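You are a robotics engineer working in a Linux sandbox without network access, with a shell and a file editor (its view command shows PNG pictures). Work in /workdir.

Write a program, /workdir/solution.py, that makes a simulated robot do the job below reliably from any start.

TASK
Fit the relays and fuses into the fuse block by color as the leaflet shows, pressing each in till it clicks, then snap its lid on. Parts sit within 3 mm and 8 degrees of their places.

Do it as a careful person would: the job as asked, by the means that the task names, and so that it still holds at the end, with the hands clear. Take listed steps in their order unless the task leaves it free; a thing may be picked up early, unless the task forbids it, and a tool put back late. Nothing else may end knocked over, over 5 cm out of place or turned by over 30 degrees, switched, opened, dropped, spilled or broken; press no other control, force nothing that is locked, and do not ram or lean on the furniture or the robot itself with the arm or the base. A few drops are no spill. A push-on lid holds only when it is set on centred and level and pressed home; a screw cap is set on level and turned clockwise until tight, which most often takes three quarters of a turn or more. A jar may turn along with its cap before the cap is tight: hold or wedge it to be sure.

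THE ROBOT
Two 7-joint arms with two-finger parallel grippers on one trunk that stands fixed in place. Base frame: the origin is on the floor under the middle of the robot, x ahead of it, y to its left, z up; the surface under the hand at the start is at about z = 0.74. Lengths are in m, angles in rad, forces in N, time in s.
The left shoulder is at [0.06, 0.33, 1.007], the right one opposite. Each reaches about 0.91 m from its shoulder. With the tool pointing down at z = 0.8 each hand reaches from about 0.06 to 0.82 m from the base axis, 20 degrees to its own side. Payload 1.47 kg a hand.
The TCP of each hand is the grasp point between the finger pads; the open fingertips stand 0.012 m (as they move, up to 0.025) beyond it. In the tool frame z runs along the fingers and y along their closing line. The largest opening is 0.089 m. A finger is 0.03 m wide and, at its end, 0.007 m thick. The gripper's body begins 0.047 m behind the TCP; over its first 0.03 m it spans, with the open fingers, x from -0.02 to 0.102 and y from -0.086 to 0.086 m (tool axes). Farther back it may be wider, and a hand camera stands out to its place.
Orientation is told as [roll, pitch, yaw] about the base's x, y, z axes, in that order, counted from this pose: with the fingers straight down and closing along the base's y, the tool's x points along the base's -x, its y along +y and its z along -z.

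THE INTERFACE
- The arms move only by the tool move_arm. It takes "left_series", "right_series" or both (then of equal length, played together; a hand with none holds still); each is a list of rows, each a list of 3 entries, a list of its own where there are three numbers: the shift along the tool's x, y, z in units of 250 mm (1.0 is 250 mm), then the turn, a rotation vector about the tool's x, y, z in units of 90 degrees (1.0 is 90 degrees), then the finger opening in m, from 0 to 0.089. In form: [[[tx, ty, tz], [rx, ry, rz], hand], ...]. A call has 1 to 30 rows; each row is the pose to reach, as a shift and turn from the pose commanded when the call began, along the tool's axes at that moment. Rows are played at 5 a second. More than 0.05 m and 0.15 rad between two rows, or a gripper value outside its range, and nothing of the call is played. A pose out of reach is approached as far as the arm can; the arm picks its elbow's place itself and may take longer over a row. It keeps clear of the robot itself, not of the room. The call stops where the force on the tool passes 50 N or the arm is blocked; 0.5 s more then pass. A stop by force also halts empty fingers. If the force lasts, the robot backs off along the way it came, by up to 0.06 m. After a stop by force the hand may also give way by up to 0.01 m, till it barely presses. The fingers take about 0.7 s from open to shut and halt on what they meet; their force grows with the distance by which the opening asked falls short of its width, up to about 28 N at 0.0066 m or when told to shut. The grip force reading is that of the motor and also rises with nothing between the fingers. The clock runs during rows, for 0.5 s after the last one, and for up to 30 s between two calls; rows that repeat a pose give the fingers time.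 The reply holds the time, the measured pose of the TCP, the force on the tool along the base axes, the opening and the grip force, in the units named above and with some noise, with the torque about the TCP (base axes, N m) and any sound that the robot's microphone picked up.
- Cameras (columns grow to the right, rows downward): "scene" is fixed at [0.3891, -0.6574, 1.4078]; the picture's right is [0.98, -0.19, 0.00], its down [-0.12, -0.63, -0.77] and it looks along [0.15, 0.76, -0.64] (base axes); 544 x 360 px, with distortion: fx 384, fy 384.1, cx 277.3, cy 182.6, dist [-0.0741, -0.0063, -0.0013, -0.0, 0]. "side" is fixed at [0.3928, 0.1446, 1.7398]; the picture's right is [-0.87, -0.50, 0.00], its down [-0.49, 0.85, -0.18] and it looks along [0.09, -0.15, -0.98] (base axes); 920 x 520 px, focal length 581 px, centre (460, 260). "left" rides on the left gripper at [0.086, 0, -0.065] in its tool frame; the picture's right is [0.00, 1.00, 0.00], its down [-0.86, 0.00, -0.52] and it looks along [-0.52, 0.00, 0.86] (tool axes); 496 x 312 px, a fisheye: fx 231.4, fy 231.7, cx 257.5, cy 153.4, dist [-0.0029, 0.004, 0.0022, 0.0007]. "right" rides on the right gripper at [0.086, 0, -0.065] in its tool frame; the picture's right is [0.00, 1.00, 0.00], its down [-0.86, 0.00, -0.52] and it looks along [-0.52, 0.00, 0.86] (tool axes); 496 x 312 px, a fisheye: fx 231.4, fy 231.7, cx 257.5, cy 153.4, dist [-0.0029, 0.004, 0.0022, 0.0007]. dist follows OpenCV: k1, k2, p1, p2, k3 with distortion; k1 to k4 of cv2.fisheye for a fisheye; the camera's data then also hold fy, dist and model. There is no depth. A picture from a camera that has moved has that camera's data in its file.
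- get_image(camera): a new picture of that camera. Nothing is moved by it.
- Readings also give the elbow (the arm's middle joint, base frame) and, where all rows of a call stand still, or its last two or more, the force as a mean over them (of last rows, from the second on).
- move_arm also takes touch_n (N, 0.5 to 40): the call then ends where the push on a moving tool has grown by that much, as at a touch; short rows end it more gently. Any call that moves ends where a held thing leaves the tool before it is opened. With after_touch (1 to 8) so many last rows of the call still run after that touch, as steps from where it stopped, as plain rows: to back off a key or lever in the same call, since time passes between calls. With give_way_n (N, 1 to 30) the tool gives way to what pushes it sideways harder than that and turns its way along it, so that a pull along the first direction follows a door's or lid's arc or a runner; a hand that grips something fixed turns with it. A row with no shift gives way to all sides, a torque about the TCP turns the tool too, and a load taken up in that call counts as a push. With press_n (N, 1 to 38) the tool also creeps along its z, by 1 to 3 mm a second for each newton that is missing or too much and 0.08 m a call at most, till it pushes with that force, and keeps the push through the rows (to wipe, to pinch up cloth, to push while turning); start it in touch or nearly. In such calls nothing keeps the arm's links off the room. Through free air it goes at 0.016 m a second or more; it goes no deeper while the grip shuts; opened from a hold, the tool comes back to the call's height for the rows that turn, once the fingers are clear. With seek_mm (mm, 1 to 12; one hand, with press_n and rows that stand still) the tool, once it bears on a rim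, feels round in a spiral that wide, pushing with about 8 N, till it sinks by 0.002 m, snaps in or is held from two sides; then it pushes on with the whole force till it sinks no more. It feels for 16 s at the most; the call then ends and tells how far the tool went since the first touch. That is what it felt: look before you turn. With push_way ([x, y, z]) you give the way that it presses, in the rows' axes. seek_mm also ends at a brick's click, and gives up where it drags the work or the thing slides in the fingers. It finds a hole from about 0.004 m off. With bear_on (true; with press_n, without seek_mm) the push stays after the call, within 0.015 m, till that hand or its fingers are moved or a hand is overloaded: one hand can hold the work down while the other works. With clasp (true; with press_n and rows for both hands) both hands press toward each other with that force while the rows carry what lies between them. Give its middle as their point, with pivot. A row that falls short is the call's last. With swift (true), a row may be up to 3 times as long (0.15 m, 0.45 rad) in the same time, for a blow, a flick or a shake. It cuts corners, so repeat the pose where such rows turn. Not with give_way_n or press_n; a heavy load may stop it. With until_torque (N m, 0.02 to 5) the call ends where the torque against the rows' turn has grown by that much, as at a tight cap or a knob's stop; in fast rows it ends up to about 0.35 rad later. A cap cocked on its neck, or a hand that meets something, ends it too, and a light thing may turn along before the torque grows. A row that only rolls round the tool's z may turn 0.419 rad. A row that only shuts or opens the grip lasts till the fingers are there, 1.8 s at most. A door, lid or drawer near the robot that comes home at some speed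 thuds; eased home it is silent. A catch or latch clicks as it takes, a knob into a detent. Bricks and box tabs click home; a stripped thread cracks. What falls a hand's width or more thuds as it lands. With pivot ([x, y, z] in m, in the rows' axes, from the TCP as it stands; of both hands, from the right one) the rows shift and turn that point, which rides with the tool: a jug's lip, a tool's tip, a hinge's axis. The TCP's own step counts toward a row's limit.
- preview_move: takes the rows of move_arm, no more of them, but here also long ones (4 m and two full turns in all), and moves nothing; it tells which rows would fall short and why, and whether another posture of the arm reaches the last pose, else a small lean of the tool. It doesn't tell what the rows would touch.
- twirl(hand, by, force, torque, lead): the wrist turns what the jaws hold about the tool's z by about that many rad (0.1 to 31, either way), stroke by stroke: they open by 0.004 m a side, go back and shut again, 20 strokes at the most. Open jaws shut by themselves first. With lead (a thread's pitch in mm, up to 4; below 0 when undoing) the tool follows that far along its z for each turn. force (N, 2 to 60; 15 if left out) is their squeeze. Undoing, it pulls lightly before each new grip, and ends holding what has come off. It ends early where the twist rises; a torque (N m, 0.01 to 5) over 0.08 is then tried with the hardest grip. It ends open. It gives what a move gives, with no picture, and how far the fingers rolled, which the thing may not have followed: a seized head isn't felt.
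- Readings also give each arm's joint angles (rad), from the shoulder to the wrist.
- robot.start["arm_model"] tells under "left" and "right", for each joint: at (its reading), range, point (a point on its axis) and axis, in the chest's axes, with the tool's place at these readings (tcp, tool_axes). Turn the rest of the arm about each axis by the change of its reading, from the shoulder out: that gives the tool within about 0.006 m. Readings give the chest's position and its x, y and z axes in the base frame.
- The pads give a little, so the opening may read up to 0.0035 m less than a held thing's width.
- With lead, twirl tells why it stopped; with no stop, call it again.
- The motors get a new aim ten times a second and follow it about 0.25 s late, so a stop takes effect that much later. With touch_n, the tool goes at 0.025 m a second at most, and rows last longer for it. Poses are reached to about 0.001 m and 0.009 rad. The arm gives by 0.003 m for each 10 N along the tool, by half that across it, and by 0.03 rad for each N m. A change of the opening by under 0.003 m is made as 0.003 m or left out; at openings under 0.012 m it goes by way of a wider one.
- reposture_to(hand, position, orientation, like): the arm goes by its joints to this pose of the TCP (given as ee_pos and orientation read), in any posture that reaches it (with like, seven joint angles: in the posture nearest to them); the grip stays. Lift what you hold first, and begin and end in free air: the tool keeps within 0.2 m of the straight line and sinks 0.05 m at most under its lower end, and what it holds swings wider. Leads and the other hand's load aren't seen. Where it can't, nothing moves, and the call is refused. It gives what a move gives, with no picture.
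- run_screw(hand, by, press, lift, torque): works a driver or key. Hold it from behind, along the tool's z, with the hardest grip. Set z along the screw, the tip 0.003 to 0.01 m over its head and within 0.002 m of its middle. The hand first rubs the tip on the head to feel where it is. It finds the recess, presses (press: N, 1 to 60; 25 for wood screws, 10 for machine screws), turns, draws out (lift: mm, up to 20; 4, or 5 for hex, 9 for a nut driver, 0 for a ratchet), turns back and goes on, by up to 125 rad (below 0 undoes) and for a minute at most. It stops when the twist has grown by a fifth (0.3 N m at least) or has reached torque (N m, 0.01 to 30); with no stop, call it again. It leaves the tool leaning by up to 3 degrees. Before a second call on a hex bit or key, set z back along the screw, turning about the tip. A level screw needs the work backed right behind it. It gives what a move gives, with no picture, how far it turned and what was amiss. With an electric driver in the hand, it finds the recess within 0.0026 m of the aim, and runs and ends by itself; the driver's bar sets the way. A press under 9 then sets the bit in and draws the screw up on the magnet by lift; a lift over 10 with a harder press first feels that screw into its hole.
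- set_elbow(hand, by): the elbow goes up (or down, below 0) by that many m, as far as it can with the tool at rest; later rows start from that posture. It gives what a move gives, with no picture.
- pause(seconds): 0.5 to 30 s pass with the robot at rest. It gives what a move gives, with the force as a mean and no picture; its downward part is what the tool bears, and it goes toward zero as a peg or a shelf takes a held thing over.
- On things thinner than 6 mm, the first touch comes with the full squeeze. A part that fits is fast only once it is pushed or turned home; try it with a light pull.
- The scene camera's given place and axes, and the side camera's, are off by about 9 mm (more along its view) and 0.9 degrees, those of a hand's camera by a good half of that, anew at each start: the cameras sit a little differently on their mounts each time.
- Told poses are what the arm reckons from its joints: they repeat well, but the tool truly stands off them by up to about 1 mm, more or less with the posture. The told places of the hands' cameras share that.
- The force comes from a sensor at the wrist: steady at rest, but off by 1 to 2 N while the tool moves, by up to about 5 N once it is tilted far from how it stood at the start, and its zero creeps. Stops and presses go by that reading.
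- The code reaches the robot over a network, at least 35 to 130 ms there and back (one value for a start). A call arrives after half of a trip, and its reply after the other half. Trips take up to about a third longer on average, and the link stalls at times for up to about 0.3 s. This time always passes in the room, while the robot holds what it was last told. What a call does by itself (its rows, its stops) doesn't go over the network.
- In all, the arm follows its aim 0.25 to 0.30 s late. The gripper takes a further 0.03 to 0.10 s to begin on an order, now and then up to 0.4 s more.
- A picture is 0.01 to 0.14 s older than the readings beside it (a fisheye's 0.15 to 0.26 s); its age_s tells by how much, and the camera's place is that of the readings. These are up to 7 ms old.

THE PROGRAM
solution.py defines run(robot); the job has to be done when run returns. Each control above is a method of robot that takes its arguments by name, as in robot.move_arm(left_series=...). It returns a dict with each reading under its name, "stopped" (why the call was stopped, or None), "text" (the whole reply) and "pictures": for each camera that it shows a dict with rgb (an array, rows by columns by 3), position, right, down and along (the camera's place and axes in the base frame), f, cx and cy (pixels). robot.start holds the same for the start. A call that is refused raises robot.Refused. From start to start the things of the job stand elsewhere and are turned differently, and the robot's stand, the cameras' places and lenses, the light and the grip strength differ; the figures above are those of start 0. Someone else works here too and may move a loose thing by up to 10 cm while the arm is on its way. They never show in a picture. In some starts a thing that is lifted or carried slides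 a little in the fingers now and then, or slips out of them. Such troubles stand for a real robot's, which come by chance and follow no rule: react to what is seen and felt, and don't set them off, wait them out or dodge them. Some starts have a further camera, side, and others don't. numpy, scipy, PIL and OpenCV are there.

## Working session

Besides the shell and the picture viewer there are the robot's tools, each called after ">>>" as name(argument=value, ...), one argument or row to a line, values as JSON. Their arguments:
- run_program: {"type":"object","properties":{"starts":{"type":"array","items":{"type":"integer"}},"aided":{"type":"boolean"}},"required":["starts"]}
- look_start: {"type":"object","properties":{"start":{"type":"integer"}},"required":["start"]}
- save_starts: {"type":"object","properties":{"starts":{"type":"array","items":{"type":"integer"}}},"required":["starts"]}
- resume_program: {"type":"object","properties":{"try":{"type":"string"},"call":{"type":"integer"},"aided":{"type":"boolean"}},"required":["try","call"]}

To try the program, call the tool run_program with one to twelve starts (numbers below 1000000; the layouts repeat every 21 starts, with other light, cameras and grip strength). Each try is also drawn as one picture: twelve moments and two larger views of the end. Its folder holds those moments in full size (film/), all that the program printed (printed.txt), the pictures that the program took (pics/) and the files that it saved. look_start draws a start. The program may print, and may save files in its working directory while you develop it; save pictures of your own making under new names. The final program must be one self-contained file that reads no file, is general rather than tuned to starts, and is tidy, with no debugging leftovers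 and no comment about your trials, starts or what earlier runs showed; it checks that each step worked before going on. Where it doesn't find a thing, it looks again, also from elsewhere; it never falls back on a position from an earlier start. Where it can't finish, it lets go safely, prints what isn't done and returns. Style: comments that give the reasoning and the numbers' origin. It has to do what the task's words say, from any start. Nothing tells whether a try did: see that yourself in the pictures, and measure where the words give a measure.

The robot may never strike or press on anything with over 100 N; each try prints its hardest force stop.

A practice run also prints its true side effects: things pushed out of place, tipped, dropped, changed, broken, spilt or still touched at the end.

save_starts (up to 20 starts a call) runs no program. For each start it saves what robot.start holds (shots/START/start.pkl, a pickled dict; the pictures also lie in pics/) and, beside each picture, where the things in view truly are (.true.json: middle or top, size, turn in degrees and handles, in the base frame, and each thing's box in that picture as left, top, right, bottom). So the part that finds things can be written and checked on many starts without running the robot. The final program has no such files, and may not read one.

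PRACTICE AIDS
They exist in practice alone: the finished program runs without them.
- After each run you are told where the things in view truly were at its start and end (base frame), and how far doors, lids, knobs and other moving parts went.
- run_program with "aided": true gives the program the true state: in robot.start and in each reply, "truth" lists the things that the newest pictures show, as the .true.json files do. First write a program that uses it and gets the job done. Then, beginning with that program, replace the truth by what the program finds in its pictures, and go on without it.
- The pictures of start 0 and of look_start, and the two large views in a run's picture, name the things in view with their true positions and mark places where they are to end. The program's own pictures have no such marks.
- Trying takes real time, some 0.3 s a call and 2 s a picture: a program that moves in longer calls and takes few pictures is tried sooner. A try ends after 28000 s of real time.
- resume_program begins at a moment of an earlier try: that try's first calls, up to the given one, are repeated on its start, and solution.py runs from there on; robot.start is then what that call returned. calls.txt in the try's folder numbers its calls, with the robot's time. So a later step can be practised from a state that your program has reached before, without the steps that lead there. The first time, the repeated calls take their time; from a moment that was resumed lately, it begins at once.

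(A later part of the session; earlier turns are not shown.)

>>> run_program(
  starts=[1,18,3,7],
  aided=true,
)

```text
start 1: the program ran to its end; ended at 2045 s after 1243 calls; force stops 0; side effects: none; picture: runs/020_start1/film.png
truly, at the start (base frame, m): red fuse middle [0.697, 0.195, 0.744], turned 168.0 degrees; yellow fuse middle [0.404, 0.098, 0.744], turned 19.0 degrees; blue fuse middle [0.755, 0.189, 0.744], turned 65.0 degrees; green fuse middle [0.524, 0.164, 0.748], turned 151.0 degrees; brown fuse middle [0.312, 0.131, 0.744], turned -169.0 degrees; orange fuse middle [0.613, 0.127, 0.744], turned -62.0 degrees; white fuse middle [0.639, 0.187, 0.744], turned -102.0 degrees; black relay middle [0.611, -0.275, 0.754], turned 87.0 degrees; grey relay middle [0.47, -0.249, 0.754], turned -162.0 degrees; black relay middle [0.343, -0.165, 0.754], turned 43.0 degrees; purple relay middle [0.757, -0.263, 0.748], turned 2.0 degrees; teal relay middle [0.633, -0.211, 0.748], turned 6.0 degrees; fuse block lid middle [0.7, 0.03, 0.767], turned -90.0 degrees
truly, at the end (base frame, m): red fuse middle [0.511, 0.114, 0.775], turned 90.0 degrees; yellow fuse middle [0.511, 0.086, 0.775], turned 90.0 degrees; blue fuse middle [0.511, 0.058, 0.776], turned -90.0 degrees; green fuse middle [0.511, 0.03, 0.776], turned -90.0 degrees; brown fuse middle [0.511, 0.002, 0.775], turned 90.0 degrees; orange fuse middle [0.613, 0.127, 0.744], turned -62.0 degrees; white fuse middle [0.511, -0.054, 0.775], turned 90.0 degrees; black relay middle [0.565, 0.02, 0.777], turned 90.0 degrees; grey relay middle [0.565, 0.066, 0.777], turned -90.0 degrees; black relay middle [0.565, 0.112, 0.777], turned -90.0 degrees; purple relay middle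 [0.565, -0.022, 0.777], turned -90.0 degrees; teal relay middle [0.565, -0.058, 0.777], turned -90.0 degrees; fuse block lid middle [0.7, 0.03, 0.767], turned -90.0 degrees; decoy wing middle [0.466, 0.6, 0.759], turned 180.0 degrees; fuse block leaflet middle [0.887, 0.037, 0.873], turned -90.0 degrees; spacer sleeve middle [0.503, -0.39, 0.751], turned -90.0 degrees
 177 TROUBLE black the hands met
 275 TROUBLE black it slipped out of the left hand
 403 TROUBLE black it does not go into its socket
1180 TROUBLE orange the orange one is not where it was
1243 RESULT 11 False 2045.3

start 18: the program ran to its end; ended at 1234 s after 771 calls; force stops 0; side effects: none; picture: runs/020_start18/film.png
truly, at the start (base frame, m): red fuse middle [0.632, 0.244, 0.744], turned -86.0 degrees; yellow fuse middle [0.555, 0.216, 0.748], turned 27.0 degrees; blue fuse middle [0.681, 0.353, 0.744], turned -28.0 degrees; green fuse middle [0.572, 0.353, 0.744], turned 7.0 degrees; brown fuse middle [0.427, 0.211, 0.744], turned 33.0 degrees; orange fuse middle [0.593, 0.285, 0.762], turned 0.0 degrees; white fuse middle [0.739, 0.346, 0.744], turned -94.0 degrees; black relay middle [0.598, -0.075, 0.754], turned 45.0 degrees; grey relay middle [0.535, -0.125, 0.764], turned 0.0 degrees; black relay middle [0.396, -0.065, 0.754], turned -54.0 degrees; purple relay middle [0.716, -0.207, 0.748], turned 67.0 degrees; teal relay middle [0.593, -0.125, 0.764], turned 0.0 degrees; fuse block lid middle [0.684, 0.086, 0.767], turned -86.0 degrees
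truly, at the end (base frame, m): red fuse middle [0.511, 0.164, 0.775], turned 90.0 degrees; yellow fuse middle [0.393, -0.01, 0.744], turned 180.0 degrees; blue fuse middle [0.511, 0.108, 0.775], turned 90.0 degrees; green fuse middle [0.511, 0.08, 0.775], turned 90.0 degrees; brown fuse middle [0.511, 0.052, 0.775], turned 90.0 degrees; orange fuse middle [0.511, 0.024, 0.775], turned 90.0 degrees; white fuse middle [0.511, -0.004, 0.775], turned 90.0 degrees; black relay middle [0.565, 0.07, 0.777], turned -90.0 degrees; grey relay middle [0.565, 0.116, 0.777], turned -90.0 degrees; black relay middle [0.565, 0.162, 0.777], turned -90.0 degrees; purple relay middle [0.565, 0.028, 0.777], turned -90.0 degrees; teal relay middle [0.565, -0.008, 0.777], turned 90.0 degrees; fuse block lid middle [0.684, 0.086, 0.767], turned -86.0 degrees; decoy wing middle [0.466, 0.65, 0.759], turned 180.0 degrees; fuse block leaflet middle [0.885, 0.08, 0.873], turned -90.0 degrees; spacer sleeve middle [0.503, -0.34, 0.751], turned -90.0 degrees
 492 TROUBLE yellow the yellow one is not where it was
 505 TROUBLE yellow the yellow one is not where it was
 519 TROUBLE yellow the yellow one is not where it was
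 566 TROUBLE yellow the yellow one is not where it was
 771 RESULT 11 False 1234.1

start 3: the program ran to its end; ended at 1325 s after 873 calls; force stops 0; side effects: fuse block lid is still touched; picture: runs/020_start3/film.png
truly, at the start (base frame, m): red fuse middle [0.52, 0.206, 0.744], turned 139.0 degrees; yellow fuse middle [0.341, 0.034, 0.744], turned -171.0 degrees; blue fuse middle [0.727, 0.082, 0.744], turned 8.0 degrees; green fuse middle [0.486, 0.091, 0.744], turned 171.0 degrees; brown fuse middle [0.425, -0.085, 0.744], turned -41.0 degrees; orange fuse middle [0.604, 0.082, 0.744], turned -134.0 degrees; white fuse middle [0.676, 0.179, 0.744], turned -79.0 degrees; black relay middle [0.597, -0.357, 0.754], turned -100.0 degrees; grey relay middle [0.568, -0.233, 0.754], turned -43.0 degrees; black relay middle [0.369, -0.234, 0.754], turned 75.0 degrees; purple relay middle [0.665, -0.351, 0.748], turned -29.0 degrees; teal relay middle [0.654, -0.238, 0.748], turned -2.0 degrees; fuse block lid middle [0.68, -0.08, 0.767], turned -85.0 degrees
truly, at the end (base frame, m): red fuse middle [0.511, 0.014, 0.776], turned 90.0 degrees; yellow fuse middle [0.511, -0.014, 0.775], turned 90.0 degrees; blue fuse middle [0.511, -0.042, 0.775], turned -90.0 degrees; green fuse middle [0.511, -0.07, 0.775], turned -90.0 degrees; brown fuse middle [0.511, -0.098, 0.776], turned -90.0 degrees; orange fuse middle [0.511, -0.126, 0.775], turned 90.0 degrees; white fuse middle [0.511, -0.154, 0.775], turned -90.0 degrees; black relay middle [0.565, -0.08, 0.777], turned -90.0 degrees; grey relay middle [0.565, -0.034, 0.777], turned -90.0 degrees; black relay middle [0.565, 0.012, 0.777], turned -90.0 degrees; purple relay middle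 [0.565, -0.122, 0.777], turned -90.0 degrees; teal relay middle [0.565, -0.158, 0.777], turned -90.0 degrees; fuse block lid middle [0.539, -0.066, 0.794], turned -90.0 degrees; decoy wing middle [0.466, 0.5, 0.759], turned 180.0 degrees; fuse block leaflet middle [0.883, -0.085, 0.873], turned -88.0 degrees; decoy battery middle [0.713, 0.421, 0.757], turned 0.0 degrees
 216 TROUBLE black the fingers got no proper hold
 873 TROUBLE lid it did not snap on
 873 RESULT 12 False 1324.9

start 7: the program ran to its end; ended at 2780 s after 1766 calls; force stops 0; side effects: none; picture: runs/020_start7/film.png
truly, at the start (base frame, m): red fuse middle [0.622, 0.16, 0.744], turned -136.0 degrees; yellow fuse middle [0.464, -0.01, 0.744], turned 148.0 degrees; blue fuse middle [0.744, 0.025, 0.744], turned -30.0 degrees; green fuse middle [0.594, 0.046, 0.744], turned 17.0 degrees; brown fuse middle [0.503, 0.124, 0.744], turned -13.0 degrees; orange fuse middle [0.677, 0.017, 0.744], turned -166.0 degrees; white fuse middle [0.768, 0.148, 0.744], turned 171.0 degrees; black relay middle [0.596, -0.411, 0.754], turned -170.0 degrees; grey relay middle [0.585, -0.325, 0.764], turned 0.0 degrees; black relay middle [0.476, -0.256, 0.754], turned 62.0 degrees; purple relay middle [0.747, -0.408, 0.748], turned 23.0 degrees; teal relay middle [0.54, -0.252, 0.748], turned 132.0 degrees; fuse block lid middle [0.727, -0.161, 0.767], turned -93.0 degrees
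truly, at the end (base frame, m): red fuse middle [0.561, -0.036, 0.775], turned 90.0 degrees; yellow fuse middle [0.464, -0.01, 0.744], turned 148.0 degrees; blue fuse middle [0.561, -0.092, 0.775], turned -90.0 degrees; green fuse middle [0.561, -0.12, 0.775], turned 90.0 degrees; brown fuse middle [0.561, -0.148, 0.775], turned -90.0 degrees; orange fuse middle [0.561, -0.176, 0.775], turned 90.0 degrees; white fuse middle [0.379, 0.002, 0.755], turned -135.0 degrees; black relay middle [0.615, -0.13, 0.777], turned 90.0 degrees; grey relay middle [0.615, -0.084, 0.777], turned -90.0 degrees; black relay middle [0.615, -0.038, 0.777], turned -90.0 degrees; purple relay middle [0.615, -0.172, 0.777], turned 90.0 degrees; teal relay middle [0.615, -0.208, 0.777], turned 90.0 degrees; fuse block lid middle [0.727, -0.161, 0.767], turned -93.0 degrees; spacer sleeve middle [0.553, -0.54, 0.751], turned -90.0 degrees; main gear middle [0.553, -0.615, 0.744], turned -90.0 degrees; carbon drag washer middle [0.63, -0.543, 0.761], turned -90.0 degrees
 565 TROUBLE yellow the yellow one is not where it was
 578 TROUBLE yellow the yellow one is not where it was
 591 TROUBLE yellow the yellow one is not where it was
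1705 TROUBLE brown something lies where it was to be put down
1766 RESULT 10 False 2779.8
```

```bash
cd /workdir; cut -c1-170 runs/020_start3/debug.txt | grep -v "found\|heard" | head -150
```

```text
  30 calibrate left 8 83 0.15 [540.9 -69.9 768.6]
  79 calibrate right 8 93 0.24 [540.8 -69.7 769.8]
  98    lid 0.63 [ 0.681 -0.08   0.739]
  98 grey pass right room 7.0 worth 7.2 t 130.6
 102    confirm grey 0.69 0.95 [-0.7  0.1]
 109    take right pass short 0.8 [-0.1 -0.5 -0.9]
 111    gap 28.2 of 28.0 [-0.3 -0.9 -0.2]
 118       ~truth before err(tool) [-0.   0.7  0.9] tilt 47 vs 47 yaw -75.0
 118    measure right 0.30 [-0.5 -0.5 -0.7] 0.8 deg
 118       ~truth after  err(tool) [-0.5  0.7  0.2] tilt 48 vs 47 yaw -75.0
 123    taker short 0.5 at 38.0 [0.  0.1 0.3]
 124    gap 28.2 of 28.0 [1.2 0.5 0.2] [1.7 1.3 1.4]
 130       ~truth before err(tool) [-0.5 -0.9 -0. ] tilt 48 vs 47 yaw -75.0
 130    measure left 0.21 [0.4 0.  0.6] 0.7 deg
 130       ~truth after  err(tool) [ 0.  -0.9  0.6] tilt 48 vs 47 yaw -75.0
 139       ~truth at socket err(tool) [-0.1 -0.1  1.7] tilt 0 vs 2 yaw -90.0
 141       press 9 give_way_n [-0.5 -0.4  9.6] [-1.3  0.3  7.4] 
 142       press 15 give_way_n [-1.2 -0.3  5. ] [-1.6  0.6 13.8] 
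 143       press 19 pivot [-0.9 -0.4  3.7] [-3.8  3.3 19.7] 
 144       press 23 pivot [-0.4  0.3 -0.6] [-5.6  4.5 22.4] 
 152 black pass right room 7.0 worth 8.5 t 236.4
 157    confirm black 0.71 1.01 [-0.4 -0.1]
 161    take right pass short 0.3 [ 0.5 -0.5  0.3]
 162    gap 28.2 of 28.0 [ 0.5 -0.8  0.3]
 170       ~truth before err(tool) [-0.1  0.1  1.1] tilt 47 vs 47 yaw -76.0
 170    measure right 0.16 [ 1.  -0.3 -1. ] 1.0 deg
 170       ~truth after  err(tool) [-0.1  0.1  1.1] tilt 47 vs 47 yaw -76.0
 175    taker short 0.7 at 41.0 [-0.3  0.1  0.1]
 176    gap 28.2 of 28.0 [-0.2  0.   0.1] [3.4 2.  0.2]
 182       ~truth before err(tool) [-0.1 -0.8 -0.1] tilt 47 vs 47 yaw -76.0
 182    measure left 0.13 [0.1 0.1 0.6] 0.5 deg
 182       ~truth after  err(tool) [-0.1 -0.8 -0.1] tilt 47 vs 47 yaw -76.0
 191       ~truth at socket err(tool) [-0.5  0.3  0.6] tilt 0 vs 1 yaw -90.0
 193       press 9 give_way_n [-0.8  0.2 10.1] [-0.4 -0.1  6.1] 
 194       press 15 give_way_n [-0.9  0.2  5.6] [-1.8  1.  14.6] 
 195       press 19 pivot [-1.   0.4  1.7] [-1.5  1.4 15. ] 
 203 black pass right room 7.0 worth 8.1 t 314.2
 207    confirm black 0.65 1.03 [-0.9  0.5]
 212    take right pass short 0.8 [-0.3 -0.8 -0.4]
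 214    gap 0.0 of 28.0 [ 0.1 -0.7 -0.4]
 216 black: the fingers got no proper hold
 216 TROUBLE black the fingers got no proper hold
 226    confirm teal 0.99 0.80 [-0.4  0. ]
 226    confirm purple 0.91 1.27 [-0.   0.2]
 226 black pass right room 7.0 worth 8.3 t 353.7
 229    confirm black 0.68 0.96 [0.5 1.2]
 235    take right pass short 0.7 [-0.3 -1.  -0.1]
 237    gap 28.2 of 28.0 [ 0.1 -0.8  0. ]
 244       ~truth before err(tool) [-0.9 -0.3  1. ] tilt 47 vs 47 yaw -75.0
 244    measure right 0.16 [ 1.1 -0.4 -0.8] 0.9 deg
 244       ~truth after  err(tool) [-0.9 -0.3  1. ] tilt 47 vs 47 yaw -75.0
 249    taker short 0.6 at 38.0 [-0.2  0.2  0.2]
 250    gap 28.2 of 28.0 [0.1 1.  0.8] [ 2.6  0.4 -0.7]
 256       ~truth before err(tool) [-0.2 -0.5 -1.3] tilt 47 vs 47 yaw -75.0
 256    measure left 0.15 [ 0.2 -0.1  1.4] 1.3 deg
 256       ~truth after  err(tool) [-0.2 -0.5 -1.3] tilt 47 vs 47 yaw -75.0
 264       ~truth at socket err(tool) [-0.3  0.3 -0.4] tilt 0 vs 0 yaw -90.0
 266       press 9 give_way_n [-0.7  0.5 10.9] [-0.6  0.3  6.6] 
 267       press 15 give_way_n [-1.   0.3  6.9] [-1.9  1.1 14.4] 
 268       press 19 pivot [-0.9 -0.1  5.1] [-3.7  2.7 18.8] 
 269       press 23 pivot [-1.1  0.1  1.1] [-5.1  3.5 22. ] 
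 277 teal move right room 7.0 worth 4.1 t 427.4
 282    confirm teal 0.99 1.10 [0.2 0.1]
 286    take right move short 0.3 [ 0.3 -1.  -0.2]
 287    gap 36.8 of 37.0 [ 0.1 -1.2 -0.4]
 293    down 0.1 [0.1 0.  0.9]
 297    refit teal ('1.27', array([ 0.1,  0.2, -0.1]), array([0., 1., 0.]), 'teal')
 297 teal pass right room 7.0 worth 7.9 t 462.9
 300    confirm teal 1.27 1.09 [-0.4  0.3]
 306    take right pass short 0.2 [-0.2 -1.4  0.6]
 307    gap 23.0 of 23.0 [-0.2 -1.6  0.4]
 315       ~truth before err(tool) [-0.3  0.3  0.2] tilt 47 vs 47 yaw -76.0
 315    measure right 0.52 [ 1.3  0.1 -1.3] 2.4 deg
 315       ~truth after  err(tool) [ 1.   0.3 -0.9] tilt 49 vs 47 yaw -76.0
 320    taker short 0.5 at 41.0 [-0.2  0.2  0.2]
 321    gap 15.7 of 16.0 [0.2 0.9 0.3] [2.5 0.1 1.1]
 327       ~truth before err(tool) [ 0.  -0.2  1.1] tilt 49 vs 47 yaw -76.0
 327    measure left 0.30 [-0.  -0.3  0.2] 0.6 deg
 327       ~truth after  err(tool) [-0.1 -0.2  1.4] tilt 49 vs 47 yaw -76.0
 336       ~truth at socket err(tool) [-0.2  0.3  2.1] tilt 0 vs 2 yaw -90.0
 338       press 9 give_way_n [-0.4 -0.3  8.6] [-1.4  0.8  7.6] 
 339       press 15 give_way_n [-0.7 -0.1  4.3] [-1.3  1.  14.9] 
 340       press 19 pivot [-1.1 -0.2  2.9] [-3.7  2.4 18.1] 
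 341       press 23 pivot [-1.3  0.1 -1.5] [-8.5  7.  23.6] 
 349 purple pass right room 7.0 worth 7.5 t 538.1
 354    confirm purple 0.91 1.05 [-0.4 -0.3]
 361    take right pass short 0.4 [-0.4 -1.4  0.1]
 362    gap 23.0 of 23.0 [-0.2 -1.3  0.3]
 369       ~truth before err(tool) [1.  0.4 0.1] tilt 47 vs 47 yaw -76.0
 369    measure right 0.48 [-0.8  0.1 -0.5] 0.9 deg
 369       ~truth after  err(tool) [ 0.3  0.4 -0.3] tilt 48 vs 47 yaw -76.0
 374    taker short 0.7 at 38.5 [-0.3  0.3  0.2]
 375    gap 15.7 of 16.0 [-0.5  1.2  0.3] [3.3 0.5 0.8]
 381       ~truth before err(tool) [-0.1 -0.8  0.3] tilt 47 vs 47 yaw -76.0
 381    measure left 0.26 [0.4 0.5 0.2] 1.6 deg
 381       ~truth after  err(tool) [ 0.1 -0.8  0.5] tilt 47 vs 47 yaw -76.0
 390       ~truth at socket err(tool) [-0.   0.5  1. ] tilt 0 vs 1 yaw -90.0
 392       press 9 give_way_n [0.2 0.4 9.3] [-0.7  0.8  6.9] 
 393       press 15 give_way_n [-0.   0.1  5.1] [-1.3  1.  14. ] 
 394       press 19 pivot [-0.5 -0.3  4.2] [-3.1  2.8 18.1] 
 395       press 23 pivot [-0.6  0.  -0. ] [-4.   3.6 19.7] 
 403 green move left room 7.0 worth 4.5 t 616.7
 407    confirm green 0.99 1.31 [-0.4  0.1]
 414    take left move short 0.7 [-0.2  0.4  0.2]
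 416    gap 33.9 of 34.0 [-0.1  0.4  0.4]
 422    down 0.1 [0.  0.1 0.4]
 426    refit green ('1.35', array([ 0.9, -0.4, -0.1]), array([0., 1., 0.]), 'green')
 426 green pass right room 7.0 worth 7.5 t 653.5
 430    confirm green 1.35 1.25 [-0.5  0.2]
 437    take right pass short 1.2 [ 0.2 -0.9  0.3]
 439    gap 29.1 of 29.0 [-0.2 -1.   0.4]
 447       ~truth before err(tool) [-1.1  0.6 -1.2] tilt 47 vs 51 yaw -74.0
 447    measure right 0.59 [0.8 0.1 0.7] 5.7 deg
 447       ~truth after  err(tool) [-0.2  0.6  0. ] tilt 52 vs 51 yaw -74.0
 452    taker short 1.0 at 36.8 [-0.3  0.3  0.1]
 453    gap 9.3 of 9.0 [-0.3  0.2  0.2] [2.8 1.5 0.4]
 459       ~truth before err(tool) [-0.8 -0.5  0.5] tilt 52 vs 51 yaw -74.0
 459    measure left 0.41 [ 0.8  0.4 -1.1] 1.4 deg
 459       ~truth after  err(tool) [ 0.1 -0.5 -0.6] tilt 53 vs 51 yaw -74.0
 467       ~truth at socket err(tool) [ 0.5 -0.3 -0.2] tilt 0 vs 2 yaw -90.0
 469       press 9 give_way_n [-0.9 -0.4  8.9] [-0.6  0.3  6.1] 
 470       press 15 give_way_n [-1.2 -0.3  5.4] [-2.4  1.9 14.9] 
 471       press 19 pivot [-0.4  0.1  1.4] [-2.9  1.5 16.8] 
 479 blue move left room 7.0 worth 4.1 t 730.7
 482    confirm blue 1.17 1.56 [-0.4 -0.4]
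 489    take left move short 0.5 [ 0.   0.4 -0.1]
 490    gap 33.9 of 34.0 [-0.2  0.4 -0.1]
 496    down 0.8 [-0.3 -0.1  0. ]
 500    refit blue ('1.49', array([ 1. ,  0.7, -0.8]), array([0., 1., 0.]), 'blue')
 500 blue pass right room 7.0 worth 7.5 t 763.7
 504    confirm blue 1.49 1.26 [-0.1  0.1]
 508    take right pass short 0.3 [-0.6 -1.4  0.5]
 509    gap 29.1 of 29.0 [-0.8 -1.5  0.5]
 516       ~truth before err(tool) [0.7 0.7 1.4] tilt 47 vs 46 yaw -76.0
 516    measure right 0.61 [-0.4  0.3 -1.5] 1.7 deg
 516       ~truth after  err(tool) [0.3 0.7 0. ] tilt 48 vs 46 yaw -76.0
 521    taker short 0.6 at 35.8 [-0.2  0.2 -0.1]
 522    gap 9.3 of 9.0 [ 0.   0.7 -0.1] [2.6 0.5 0.7]
 528       ~truth before err(tool) [-0.7  0.2  0.3] tilt 48 vs 47 yaw -76.0
 528    measure left 0.33 [ 0.1  0.1 -0.5] 1.4 deg
 528       ~truth after  err(tool) [-0.4  0.2 -0.2] tilt 49 vs 47 yaw -76.0
 536       ~truth at socket err(tool) [0.1 0.5 0.3] tilt 1 vs 1 yaw -90.0
 538       press 9 give_way_n [-0.8 -0.2  9.8] [-3.   2.   8.9] 
 539       press 15 give_way_n [-1.   0.   2.6] [-1.4  0.7 11.3] 
 540       press 19 pivot [-0.4  0.   0.4] [-5.3  5.1 20.1] 
 548 yellow pass left room 7.0 worth 7.5 t 834.8
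 552    confirm yellow 1.08 1.18 [0.1 0.4]
 559    take left pass short 0.4 [0.  0.2 0. ]
 560    gap 29.1 of 29.0 [0.  0.3 0. ]
 568       ~truth before err(tool) [-0.2  0.9  0.2] tilt 47 vs 47 yaw 76.0
```

```bash
cd /workdir && wc -l src/*.py dev/*.py && ls runs && cat src/a_geometry.py src/b_things.py
```

```text
   132 src/a_geometry.py
    80 src/b_things.py
   220 src/c_arms.py
    84 src/d_cameras.py
   135 src/e_block.py
   196 src/f_fitting.py
   377 src/g_search.py
   180 src/h_scene.py
   182 src/i_grasps.py
   287 src/j_handling.py
   200 src/k_job.py
    49 dev/ba.py
    57 dev/base.py
    26 dev/cam.py
    31 dev/collect.py
    60 dev/data.py
     9 dev/ed.py
    27 dev/exp.py
    46 dev/hooks.py
    23 dev/lib.py
    44 dev/logwrap.py
    17 dev/meas.py
    22 dev/meas2.py
    10 dev/meas3.py
    16 dev/montage.py
    17 dev/resume.py
    13 dev/t1.py
    21 dev/t_calib.py
    28 dev/t_close.py
    25 dev/t_search.py
    22 dev/v_measure.py
  2636 total
003_start0
004_start0
005_start0
006_start0
007_start0
008_start0
009_start0
010_start0
011_start14
011_start7
012_start7
013_start0
014_start1
014_start14
014_start7
015_start13
015_start16
015_start17
015_start18
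015_start19
015_start2
015_start20
015_start4
015_start5
015_start6
015_start8
015_start9
016_start0
016_start3
017_start3
018_start3
019_start0
020_start1
020_start18
020_start3
020_start7
import contextlib
import functools
import itertools
import re
from types import SimpleNamespace

import cv2
import numpy as np
from scipy.ndimage import gaussian_filter
from scipy.optimize import least_squares
from scipy.spatial.transform import Rotation

MM = 1e-3
HANDS = ("left", "right")
SIDE = {"left": 1.0, "right": -1.0}
OTHER = {"left": "right", "right": "left"}
EX, EY, EZ = np.eye(3)


# ---------------------------------------------------------------- geometry
# A pose is a 4 x 4 matrix; most helpers also take stacks of them.

def pose(p=(0, 0, 0), R=None):
    p = np.asarray(p, float)
    R = np.eye(3) if R is None else np.asarray(R, float)
    T = np.zeros(np.broadcast_shapes(p.shape[:-1], R.shape[:-2]) + (4, 4))
    T[..., :3, :3], T[..., :3, 3], T[..., 3, 3] = R, p, 1
    return T


def turn(vector):
    return Rotation.from_rotvec(vector).as_matrix()


def yawed(angle):
    return turn(np.multiply.outer(angle, EZ))


def unit(v):
    return v / np.maximum(np.linalg.norm(v, axis=-1, keepdims=True), 1e-12)


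def inv(T):
    return np.linalg.inv(T)


def apply(T, points):
    return points @ np.swapaxes(T[..., :3, :3], -1, -2) + T[..., None, :3, 3]


def moved(T, shift):
    """T shifted along the base's axes."""
    return pose(shift) @ T


def stepped(T, step):
    """T shifted and turned along its own axes by six numbers."""
    step = np.asarray(step, float)
    return T @ pose(step[..., :3], turn(step[..., 3:]))


def apart(A, B):
    """Distance and angle between two poses."""
    return (np.linalg.norm(A[:3, 3] - B[:3, 3]),
            Rotation.from_matrix(A[:3, :3].T @ B[:3, :3]).magnitude())


def heading(v):
    return np.arctan2(v[1], v[0])


def wrapped(angle):
    return (angle + np.pi) % (2 * np.pi) - np.pi


def box(x, y, z):
    """A box (pose, half sizes) from its ranges in mm."""
    span = np.sort(np.array([x, y, z], float), 1) * MM
    return pose(span.mean(1)), (span[:, 1] - span[:, 0]) / 2


def placed(T, boxes):
    return [(T @ B, half) for B, half in boxes]


def grown(boxes, by):
    return [(B, half + by) for B, half in boxes]


CORNERS = np.array(list(itertools.product((-1, 1), repeat=3)), float)


def corners(b):
    return apply(b[0], CORNERS * b[1])


def gaps(A, B):
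    """Clearance between each box of A and each of B (below 0: they overlap).

    It is the widest gap along the 15 separating axes, which never overstates the distance.
    The poses of A may be stacks.
    """
    Ta, Tb = np.stack([T for T, _ in A], -3)[..., :, None, :, :], np.stack([T for T, _ in B])
    ha, hb = np.stack([h for _, h in A])[:, None], np.stack([h for _, h in B])
    back = np.swapaxes(Ta[..., :3, :3], -1, -2)
    R = back @ Tb[:, :3, :3]
    t = (back @ (Tb[:, :3, 3] - Ta[..., :3, 3])[..., None])[..., 0]
    S = np.abs(R)
    best = np.maximum((np.abs(t) - ha - (S * hb[:, None]).sum(-1)).max(-1),
                      (np.abs((t[..., None] * R).sum(-2)) - hb - (S * ha[..., None]).sum(-2)).max(-1))
    for i, j in itertools.product(range(3), repeat=2):
        k, l, m, n = (i + 1) % 3, (i + 2) % 3, (j + 1) % 3, (j + 2) % 3
        gap = (np.abs(t[..., l] * R[..., k, j] - t[..., k] * R[..., l, j])
               - ha[..., k] * S[..., l, j] - ha[..., l] * S[..., k, j]
               - hb[..., m] * S[..., i, n] - hb[..., n] * S[..., i, m])
        length = np.sqrt(np.maximum(1 - R[..., i, j] ** 2, 0))
        best = np.maximum(best, np.where(length > 0.01, gap / np.maximum(length, 0.01), -1))
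    return best


def first_hit(origin, rays, boxes):
    """For each ray: how many of its lengths away it first meets a box, and which (-1: none)."""
    reach, which = np.full(rays.shape[:-1], np.inf), np.full(rays.shape[:-1], -1)
    for k, (T, half) in enumerate(boxes):
        o, d = (origin - T[:3, 3]) @ T[:3, :3], rays @ T[:3, :3]
        d = np.where(np.abs(d) < 1e-9, 1e-9, d)
        mid, span = -o / d, half / np.abs(d)
        near, far = (mid - span).max(-1), (mid + span).min(-1)
        hit = (near < far) & (near > 0) & (near < reach)
        reach, which = np.where(hit, near, reach), np.where(hit, k, which)
    return reach, which



# ---------------------------------------------------------------- the things
# Sizes are in mm and were measured on the kit. Where things stand is always looked up.

class Shape:
    """A fuse or relay. Its frame: x across the width, y through the thickness, z from the
    blades to the head, with the origin where the blades leave the body."""

    def __init__(self, width, thickness, length, blade_x, blade_y, blade_width):
        self.size = np.array([width, thickness, length]) * MM
        self.body = box((-width / 2, width / 2), (-thickness / 2, thickness / 2), (0, length))
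        self.blades = [box((x - blade_width / 2, x + blade_width / 2), (y - 0.5, y + 0.5), (-12, 0))
                       for x in (-blade_x, blade_x) for y in sorted({-blade_y, blade_y})]
        self.boxes = [self.body] + self.blades
        self.hull = box((-width / 2, width / 2), (-thickness / 2, thickness / 2), (-12, length))


BLADE = 12 * MM
FUSE = Shape(29, 9, 22, 8.3, 0, 8)
BIG_RELAY = Shape(28, 28, 25, 6.2, 5.6, 6.3)
SMALL_RELAY = Shape(23, 16, 25, 5, 4, 4.8)

# Each part's shape, and its red, green and blue under a light in which the table's wood reads WOOD.
WOOD = np.array([170.0, 152.0, 125.0])
KINDS = {
    "black": (BIG_RELAY, (36, 36, 38)), "grey": (BIG_RELAY, (146, 148, 151)),
    "teal": (SMALL_RELAY, (60, 148, 155)), "purple": (SMALL_RELAY, (116, 80, 160)),
    "red": (FUSE, (178, 56, 52)), "yellow": (FUSE, (195, 176, 70)), "blue": (FUSE, (56, 108, 186)),
    "green": (FUSE, (62, 148, 82)), "brown": (FUSE, (118, 82, 54)), "orange": (FUSE, (205, 130, 60)),
    "white": (FUSE, (211, 212, 213)),
}

# The leaflet's steps 2 to 5: colour and socket (x, y) in the block's frame. That frame lies in
# the middle of the top face, with x from the fuse row to the relay row.
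STEPS = (
    (("grey", 25, 36), ("black", 25, 82), ("black", 25, -10)),
    (("teal", 25, -88), ("purple", 25, -52)),
    (("green", -29, 0), ("blue", -29, 28), ("yellow", -29, 56), ("red", -29, 84)),
    (("white", -29, -84), ("orange", -29, -56), ("brown", -29, -28)),
)
SOCKETS = [socket for step in STEPS for socket in step]

BLOCK_HEIGHT = 30 * MM
COLLAR_HEIGHT, COLLAR_PLAY, COLLAR_WALL = 5.0, 0.5, 2.0
BLOCK_BODY = box((-55, 55), (-115, 115), (-30, 0))
BLOCK_BOXES = [BLOCK_BODY,
               box((-59, 59), (-119, 119), (-9, -6)),         # the ledge that takes the lid
               box((-11, 11), (-137, 137), (-30, -24)),       # bolted tabs
               box((-47, 42), (-99, 99), (0, COLLAR_HEIGHT))]  # all collars
STRIP_BOX = box((-135, 135), (-20, 20), (0, 17))
# The leaflet's frame lies in its face, at the middle of its foot; it leans back by 28 degrees.
LEAFLET_LEAN, LEAFLET_FACE = turn(0.49 * EY), box((0, 1), (-210, 210), (0, 300))
LEAFLET_STAND = box((0, 175), (-210, 210), (0, 300))
LID_BODY, LID_HANDLE = box((-58, 58), (-118, 118), (0, 37)), box((-6, 6), (-32.5, 32.5), (37, 55))
LID_BOXES = [LID_BODY, LID_HANDLE]
LID_OVERLAP = 6 * MM    # its rim comes down over the block as far as the ledge
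# As a thing to be held, the lid is its handle.
LID = SimpleNamespace(body=LID_HANDLE, hull=LID_HANDLE, boxes=LID_BOXES)


def fingertip(gap):
    """How far the tips stand beyond the TCP: they swing on links as the jaws close."""
    return np.interp(gap / MM, (0, 15, 29, 45, 60, 89), (25, 25.5, 25, 23.7, 21.2, 12.3)) * MM


def finger_boxes(gap):
    g, t = gap / MM / 2, fingertip(gap) / MM
    return [box((-x, x), (s * g, s * (g + y)), (t - back, t - front))
            for s in (-1, 1)
            for x, y, front, back in ((15, 6.5, 0, 40), (11, 13.5, 10, 45), (18, 18, 40, 55))]


def hand_boxes(gap):
    """The gripper in its tool frame: fingers, links, body, wrist, side box and camera."""
    links = np.interp(gap / MM, (0, 40, 89), (55, 74, 88))
    return finger_boxes(gap) + [
        box((-12, 12), (-links, links), (-90, fingertip(gap) / MM - 54)),
        box((-38, 38), (-56, 56), (-130, -47)), box((-50, 50), (-50, 50), (-290, -130)),
        box((-58, -30), (-20, 20), (-123, -83)), box((30, 115), (-16, 16), (-125, -62))]
```

```bash
cd /workdir && cat src/c_arms.py src/d_cameras.py
```

```text
# ---------------------------------------------------------------- the arms

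class Trouble(Exception):
    """A step did not work out; whoever called it looks again and tries anew."""


DOWN = np.diag([-1.0, 1.0, -1.0])       # the tool's axes at orientation 0
SHOULDER = {hand: np.array([0.06, 0.33 * SIDE[hand], 1.007]) for hand in HANDS}
OPEN = 0.089


def pointing(yaw, lean=(0, 0, 0)):
    """Tool axes: fingers down, turned by yaw, then leant by a rotation vector."""
    return turn(lean) @ yawed(yaw) @ DOWN


def stretch(hand, T):
    """Distance from shoulder to wrist. By the arm model the wrist lies 0.247 m behind the TCP
    and 0.076 m off the tool's axis, and the stretched arm spans 0.649 m."""
    axis = T[..., :3, 2]
    to_shoulder = SHOULDER[hand] - (T[..., :3, 3] - 0.247 * axis)
    along = (to_shoulder * axis).sum(-1)
    across = np.linalg.norm(to_shoulder - along[..., None] * axis, axis=-1)
    return np.hypot(along, across - 0.076)


def in_reach(hand, T, margin=0.012):
    """Neither stretched out nor folded against the trunk."""
    span = stretch(hand, T)
    return (span < 0.649 - margin) & (span > 0.125) & (T[..., 0, 3] > 0.2)


def posture(hand, T, near=np.radians(165)):
    """A pose as seven numbers: place, lean, and roll counted from 'camera towards the shoulder'.

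    The last joint reads about 170 degrees less than this roll, so that rolls from -15 to 345
    degrees can be had; going from one to another within them never meets the joint's stop.
    """
    axis = np.cross(-EZ, T[..., :3, 2])
    lean = unit(axis) * np.arccos(np.clip(-T[..., 2, 2], -1, 1))[..., None]
    upright = turn(-lean) @ T[..., :3, :3] @ DOWN
    out = T[..., :3, 3] - 0.247 * T[..., :3, 2] - SHOULDER[hand]
    roll = SIDE[hand] * (np.arctan2(upright[..., 1, 0], upright[..., 0, 0])
                         - np.arctan2(out[..., 1], out[..., 0]))
    return np.concatenate([T[..., :3, 3], lean, (near + wrapped(roll - near))[..., None]], -1)


def from_posture(hand, q):
    out = q[..., :3] + 0.247 * turn(q[..., 3:6])[..., 2] - SHOULDER[hand]
    return pose(q[..., :3], pointing(SIDE[hand] * q[..., 6] + np.arctan2(out[..., 1], out[..., 0]),
                                     q[..., 3:6]))


def eased(hand, postures, step, angle):
    """Poses along a line of postures, at most step and angle apart, starting and ending gently."""
    dense = np.vstack([np.linspace(a, b, 20) for a, b in zip(postures, postures[1:])])
    T = from_posture(hand, dense)
    between = inv(T[:-1]) @ T[1:]
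    marks = np.r_[0, np.cumsum(1e-9 + np.maximum(np.linalg.norm(between[:, :3, 3], axis=1) / step,
                                                 Rotation.from_matrix(between[:, :3, :3]).magnitude() / angle))]
    n = int(np.ceil(marks[-1])) + 2
    pace = np.cumsum(np.minimum(np.minimum(np.arange(1, n + 1), np.arange(n, 0, -1)) / 3, 1))
    return from_posture(hand, np.stack([np.interp(pace / pace[-1] * marks[-1], marks, q) for q in dense.T], -1))


class Arms:
    """Moves the hands by poses in the base frame and keeps the newest readings."""

    def __init__(self, robot):
        self.robot, self.reading = robot, robot.start
        self.opening = {hand: min(OPEN, robot.start[hand + "_finger_gap"]) for hand in HANDS}
        self.load = {hand: [] for hand in HANDS}    # boxes of what a hand holds, in its frame
        self.sounds = []

    def call(self, control, **arguments):
        try:
            self.reading = getattr(self.robot, control)(**arguments)
        except self.robot.Refused as refusal:
            raise Trouble(f"{control} was refused: {refusal}") from refusal
        for line in self.reading["text"].splitlines():
            if line.startswith("heard"):
                self.sounds += re.findall(r"snap|click|pop", line)
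                debug("   " + line)

    def clicked(self):
        """Whether a catch has taken since the sounds were cleared, and has not popped open again."""
        return self.sounds[-1:] in (["snap"], ["click"])

    def tool(self, hand):
        R = Rotation.from_euler("xyz", self.reading[hand + "_orientation"]).as_matrix()
        return pose(self.reading[hand + "_ee_pos"], R @ DOWN)

    def gap(self, hand):
        return max(0.0, self.reading[hand + "_finger_gap"])

    def force(self, hand):
        return np.array(self.reading[hand + "_wrist_force"])

    def posture(self, hand):
        return posture(hand, self.tool(hand), self.reading[hand + "_joint angles"][6] + np.radians(170))

    def boxes(self, hand):
        return hand_boxes(self.gap(hand)) + self.load[hand]

    def rows(self, hand, poses):
        """Rows for move_arm; the rotation vectors run on past half a turn without a jump."""
        rows, before = [], np.zeros(3)
        for T in inv(self.tool(hand)) @ np.array(poses):
            w = Rotation.from_matrix(T[:3, :3]).as_rotvec()
            before = min((w, w - 2 * np.pi * unit(w)), key=lambda v: np.linalg.norm(v - before))
            rows.append([(T[:3, 3] / 0.25).tolist(), (before / (np.pi / 2)).tolist(),
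                         float(self.opening[hand])])
        return rows

    def play(self, hand, poses, **options):
        """Goes through the poses, a row each. Returns why it was stopped, or None."""
        for first in range(0, len(poses), 20):
            rows = self.rows(hand, poses[first:first + 20])
            self.call("move_arm", **{hand + "_series": rows}, **options)
            if self.reading["stopped"]:
                return self.reading["stopped"]
        return None

    def rest(self, hand, rows=2):
        """Stands still; the force is then read as a mean."""
        self.play(hand, [self.tool(hand)] * rows)

    def jaws(self, hand, opening):
        self.opening[hand] = float(np.clip(opening, 0, OPEN))
        self.rest(hand)

    def straight(self, hand, T, step=0.012, **options):
        start = self.posture(hand)
        return self.play(hand, eased(hand, [start, posture(hand, T, start[6])], step, 0.08), **options)

    def settle(self, hand, T):
        """Takes up what is left after a move: the arm stops up to a millimetre off."""
        for _ in range(3):
            off, twist = apart(self.tool(hand), T)
            if off < 0.4 * MM and twist < 0.005:
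                return
            if off > 0.015 or twist > 0.1:
                raise Trouble(f"the {hand} hand fell short")
            self.play(hand, [T, T])

    def nudge(self, hand, shift, **options):
        """A shift of the pose that is commanded; under load the hand itself follows only in part."""
        return self.play(hand, [moved(self.tool(hand), shift)] * 3, **options)

    def press(self, hand, force, poses, **options):
        """Goes through the poses while pushing straight down, however the tool leans."""
        return self.play(hand, poses, press_n=force, push_way=(-self.tool(hand)[2, :3]).tolist(), **options)

    def relax(self, hand, zero):
        """Backs off till the hand bears next to nothing, lest it spring forward on letting go.
        The arm gives 0.3 mm per newton along the tool and half that across it."""
        for _ in range(6):
            R, push = self.tool(hand)[:3, :3], self.force(hand) - zero
            if np.linalg.norm(push) < 2.5:
                return
            self.nudge(hand, R @ (np.array([0.15, 0.15, 0.3]) * MM * (push @ R)))

    def route(self, hand, T, obstacles):
        """Poses that lead to T clear of the obstacles and of the other hand, or None.

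        The straight way is tried first, then ever higher ones that draw in towards the shoulder or out.
        """
        obstacles = obstacles + placed(self.tool(OTHER[hand]), self.boxes(OTHER[hand]))
        start, end = self.posture(hand), posture(hand, T)
        for rise, draw in ((0, 0), (0.04, 0), (0.04, 0.05), (0.09, 0.05), (0.09, -0.08), (0.09, 0.12), (0.16, 0.2)):
            points = [start, start.copy(), end.copy(), end]
            for q in points[1:3] if rise else ():
                q[:2] += draw * unit(SHOULDER[hand][:2] - q[:2])
                q[2] = max(start[2], end[2]) + rise
            path = eased(hand, points, 0.04, 0.13)
            check = np.array([self.tool(hand), *eased(hand, points, 0.012, 0.08)])
            room = gaps(placed(check, self.boxes(hand)), obstacles).min(1)
            needed = np.minimum(0.015, np.minimum(room[0], room[-1]) - 1 * MM)
            if (room >= needed).all() and room[-1].min() > 0 and in_reach(hand, path, 0.002).all():
                return path
        return None

    def travel(self, hand, T, obstacles):
        path = self.route(hand, T, obstacles)
        if path is None:
            raise Trouble(f"no clear way for the {hand} hand")
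        stopped = self.play(hand, path)
        if stopped:
            raise Trouble(f"the {hand} hand was stopped on its way: {stopped}")
        if self.swivel(hand) > 0.45:
            self.call("set_elbow", hand=hand, by=0.1)

    def swivel(self, hand):
        """The third joint: 0 with the elbow up. Left to itself it drifts till a joint meets its stop."""
        return abs(self.reading[hand + "_joint angles"][2])

    def park(self, hand, obstacles):
        """High, and out at its own side, where the other arm never needs to be."""
        T = pose([0.38, 0.45 * SIDE[hand], 1.0], pointing(np.pi))
        if apart(self.tool(hand), T)[0] > 0.01:
            if self.route(hand, T, obstacles) is None:
                # Going by the joints, the tool may sink by 0.05 m, so it first gains more than that.
                self.straight(hand, moved(self.tool(hand), 0.09 * EZ), touch_n=8.0)
            else:
                self.travel(hand, T, obstacles)
        if self.swivel(hand) > 0.7 or apart(self.tool(hand), T)[0] > 0.01:
            debug("   reposture", hand, self.reading[hand + "_joint angles"])
            self.call("reposture_to", hand=hand, position=T[:3, 3].tolist(), orientation=[0, 0, np.pi],
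                      like=[-0.36, -0.5, 0, 2.4, 0, 1.2, 0])

    def go(self, hand, T, obstacles):
        self.travel(hand, T, obstacles)
        if self.swivel(hand) > 1.3 or apart(self.tool(hand), T)[0] > 0.01:
            self.park(hand, obstacles)
            self.travel(hand, T, obstacles)
        off, twist = apart(self.tool(hand), T)
        if off > 0.01 or twist > 0.08:
            raise Trouble(f"the {hand} hand fell short")


# ---------------------------------------------------------------- the hand cameras

def told_pose(picture):
    return pose(picture["position"], np.stack([picture[k] for k in ("right", "down", "along")], 1))


def blurred(image, sigma):
    return cv2.GaussianBlur(image, (0, 0), sigma)


def lookup(image, pixels):
    """Interpolates an image at any array of pixel positions; outside it gives 0."""
    flat = pixels.reshape(-1, 2).astype(np.float32)
    n = len(flat)
    flat = np.vstack([flat, np.zeros((1024 - n % 1024, 2), np.float32)]).reshape(-1, 1024, 2)
    values = cv2.remap(image, flat, None, cv2.INTER_LINEAR)
    return values.reshape((-1,) + image.shape[2:])[:n].reshape(pixels.shape[:-1] + image.shape[2:])


class Eye:
    """A hand's fisheye camera: its lens, its told mount and the error found in that mount."""

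    def __init__(self, picture, tool):
        self.focal = np.array([picture["f"], picture["fy"]])
        self.centre = np.array([picture["cx"], picture["cy"]])
        self.dist = np.r_[picture["dist"][::-1], 1]
        self.told_mount = inv(tool) @ told_pose(picture)
        self.error, self.wood = np.zeros(6), WOOD
        rows, columns = picture["rgb"].shape[:2]
        offset = np.stack(np.meshgrid(np.arange(columns), np.arange(rows)), -1) - self.centre
        angles = np.linspace(0, 1.5, 300)
        angle = np.interp(np.linalg.norm(offset / self.focal, axis=-1), angles * self.bent(angles), angles)
        self.rays = np.dstack([unit(offset / self.focal) * np.sin(angle)[..., None], np.cos(angle)])
        # The lens lights a circle about as wide as the picture.
        self.lit = np.linalg.norm(offset, axis=-1) < 0.485 * columns

    @property
    def mount(self):
        return stepped(self.told_mount, self.error)

    def bent(self, angle):
        return np.polyval(self.dist, angle * angle)

    def project(self, points):
        off_axis = np.hypot(points[..., 0], points[..., 1]) + 1e-9
        angle = np.arctan2(off_axis, points[..., 2])
        return points[..., :2] * (angle * self.bent(angle) / off_axis)[..., None] * self.focal + self.centre


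class View:
    """A picture, with where it was taken from."""

    def __init__(self, eye, picture, gap):
        self.eye, self.gap, self.told = eye, gap, told_pose(picture)
        self.rgb = picture["rgb"].astype(np.float32)

    @property
    def pose(self):
        return stepped(self.told, self.eye.error)

    @property
    def tool(self):
        return self.told @ inv(self.eye.told_mount)

    def free(self):
        """The pixels that the lens lights and the fingers don't hide."""
        mount = self.eye.mount
        fingers = first_hit(mount[:3, 3], self.eye.rays[::2, ::2] @ mount[:3, :3].T,
                            grown(hand_boxes(self.gap)[:7], 2 * MM))[1] >= 0
        return self.eye.lit & ~self.full_size(fingers)

    def full_size(self, half):
        return half.repeat(2, 0).repeat(2, 1)[:self.rgb.shape[0], :self.rgb.shape[1]]

    def project(self, points):
        T = self.pose
        return self.eye.project((points - T[:3, 3]) @ T[:3, :3])

    def rectified(self, image, T, xs, ys):
        """The image laid on the plane z = 0 of T, with rows along xs and columns along ys."""
        grid = np.stack(np.meshgrid(xs, ys, 0.0, indexing="ij"), -1)[:, :, 0]
        return lookup(image.astype(np.float32), self.project(apply(T, grid)))
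```

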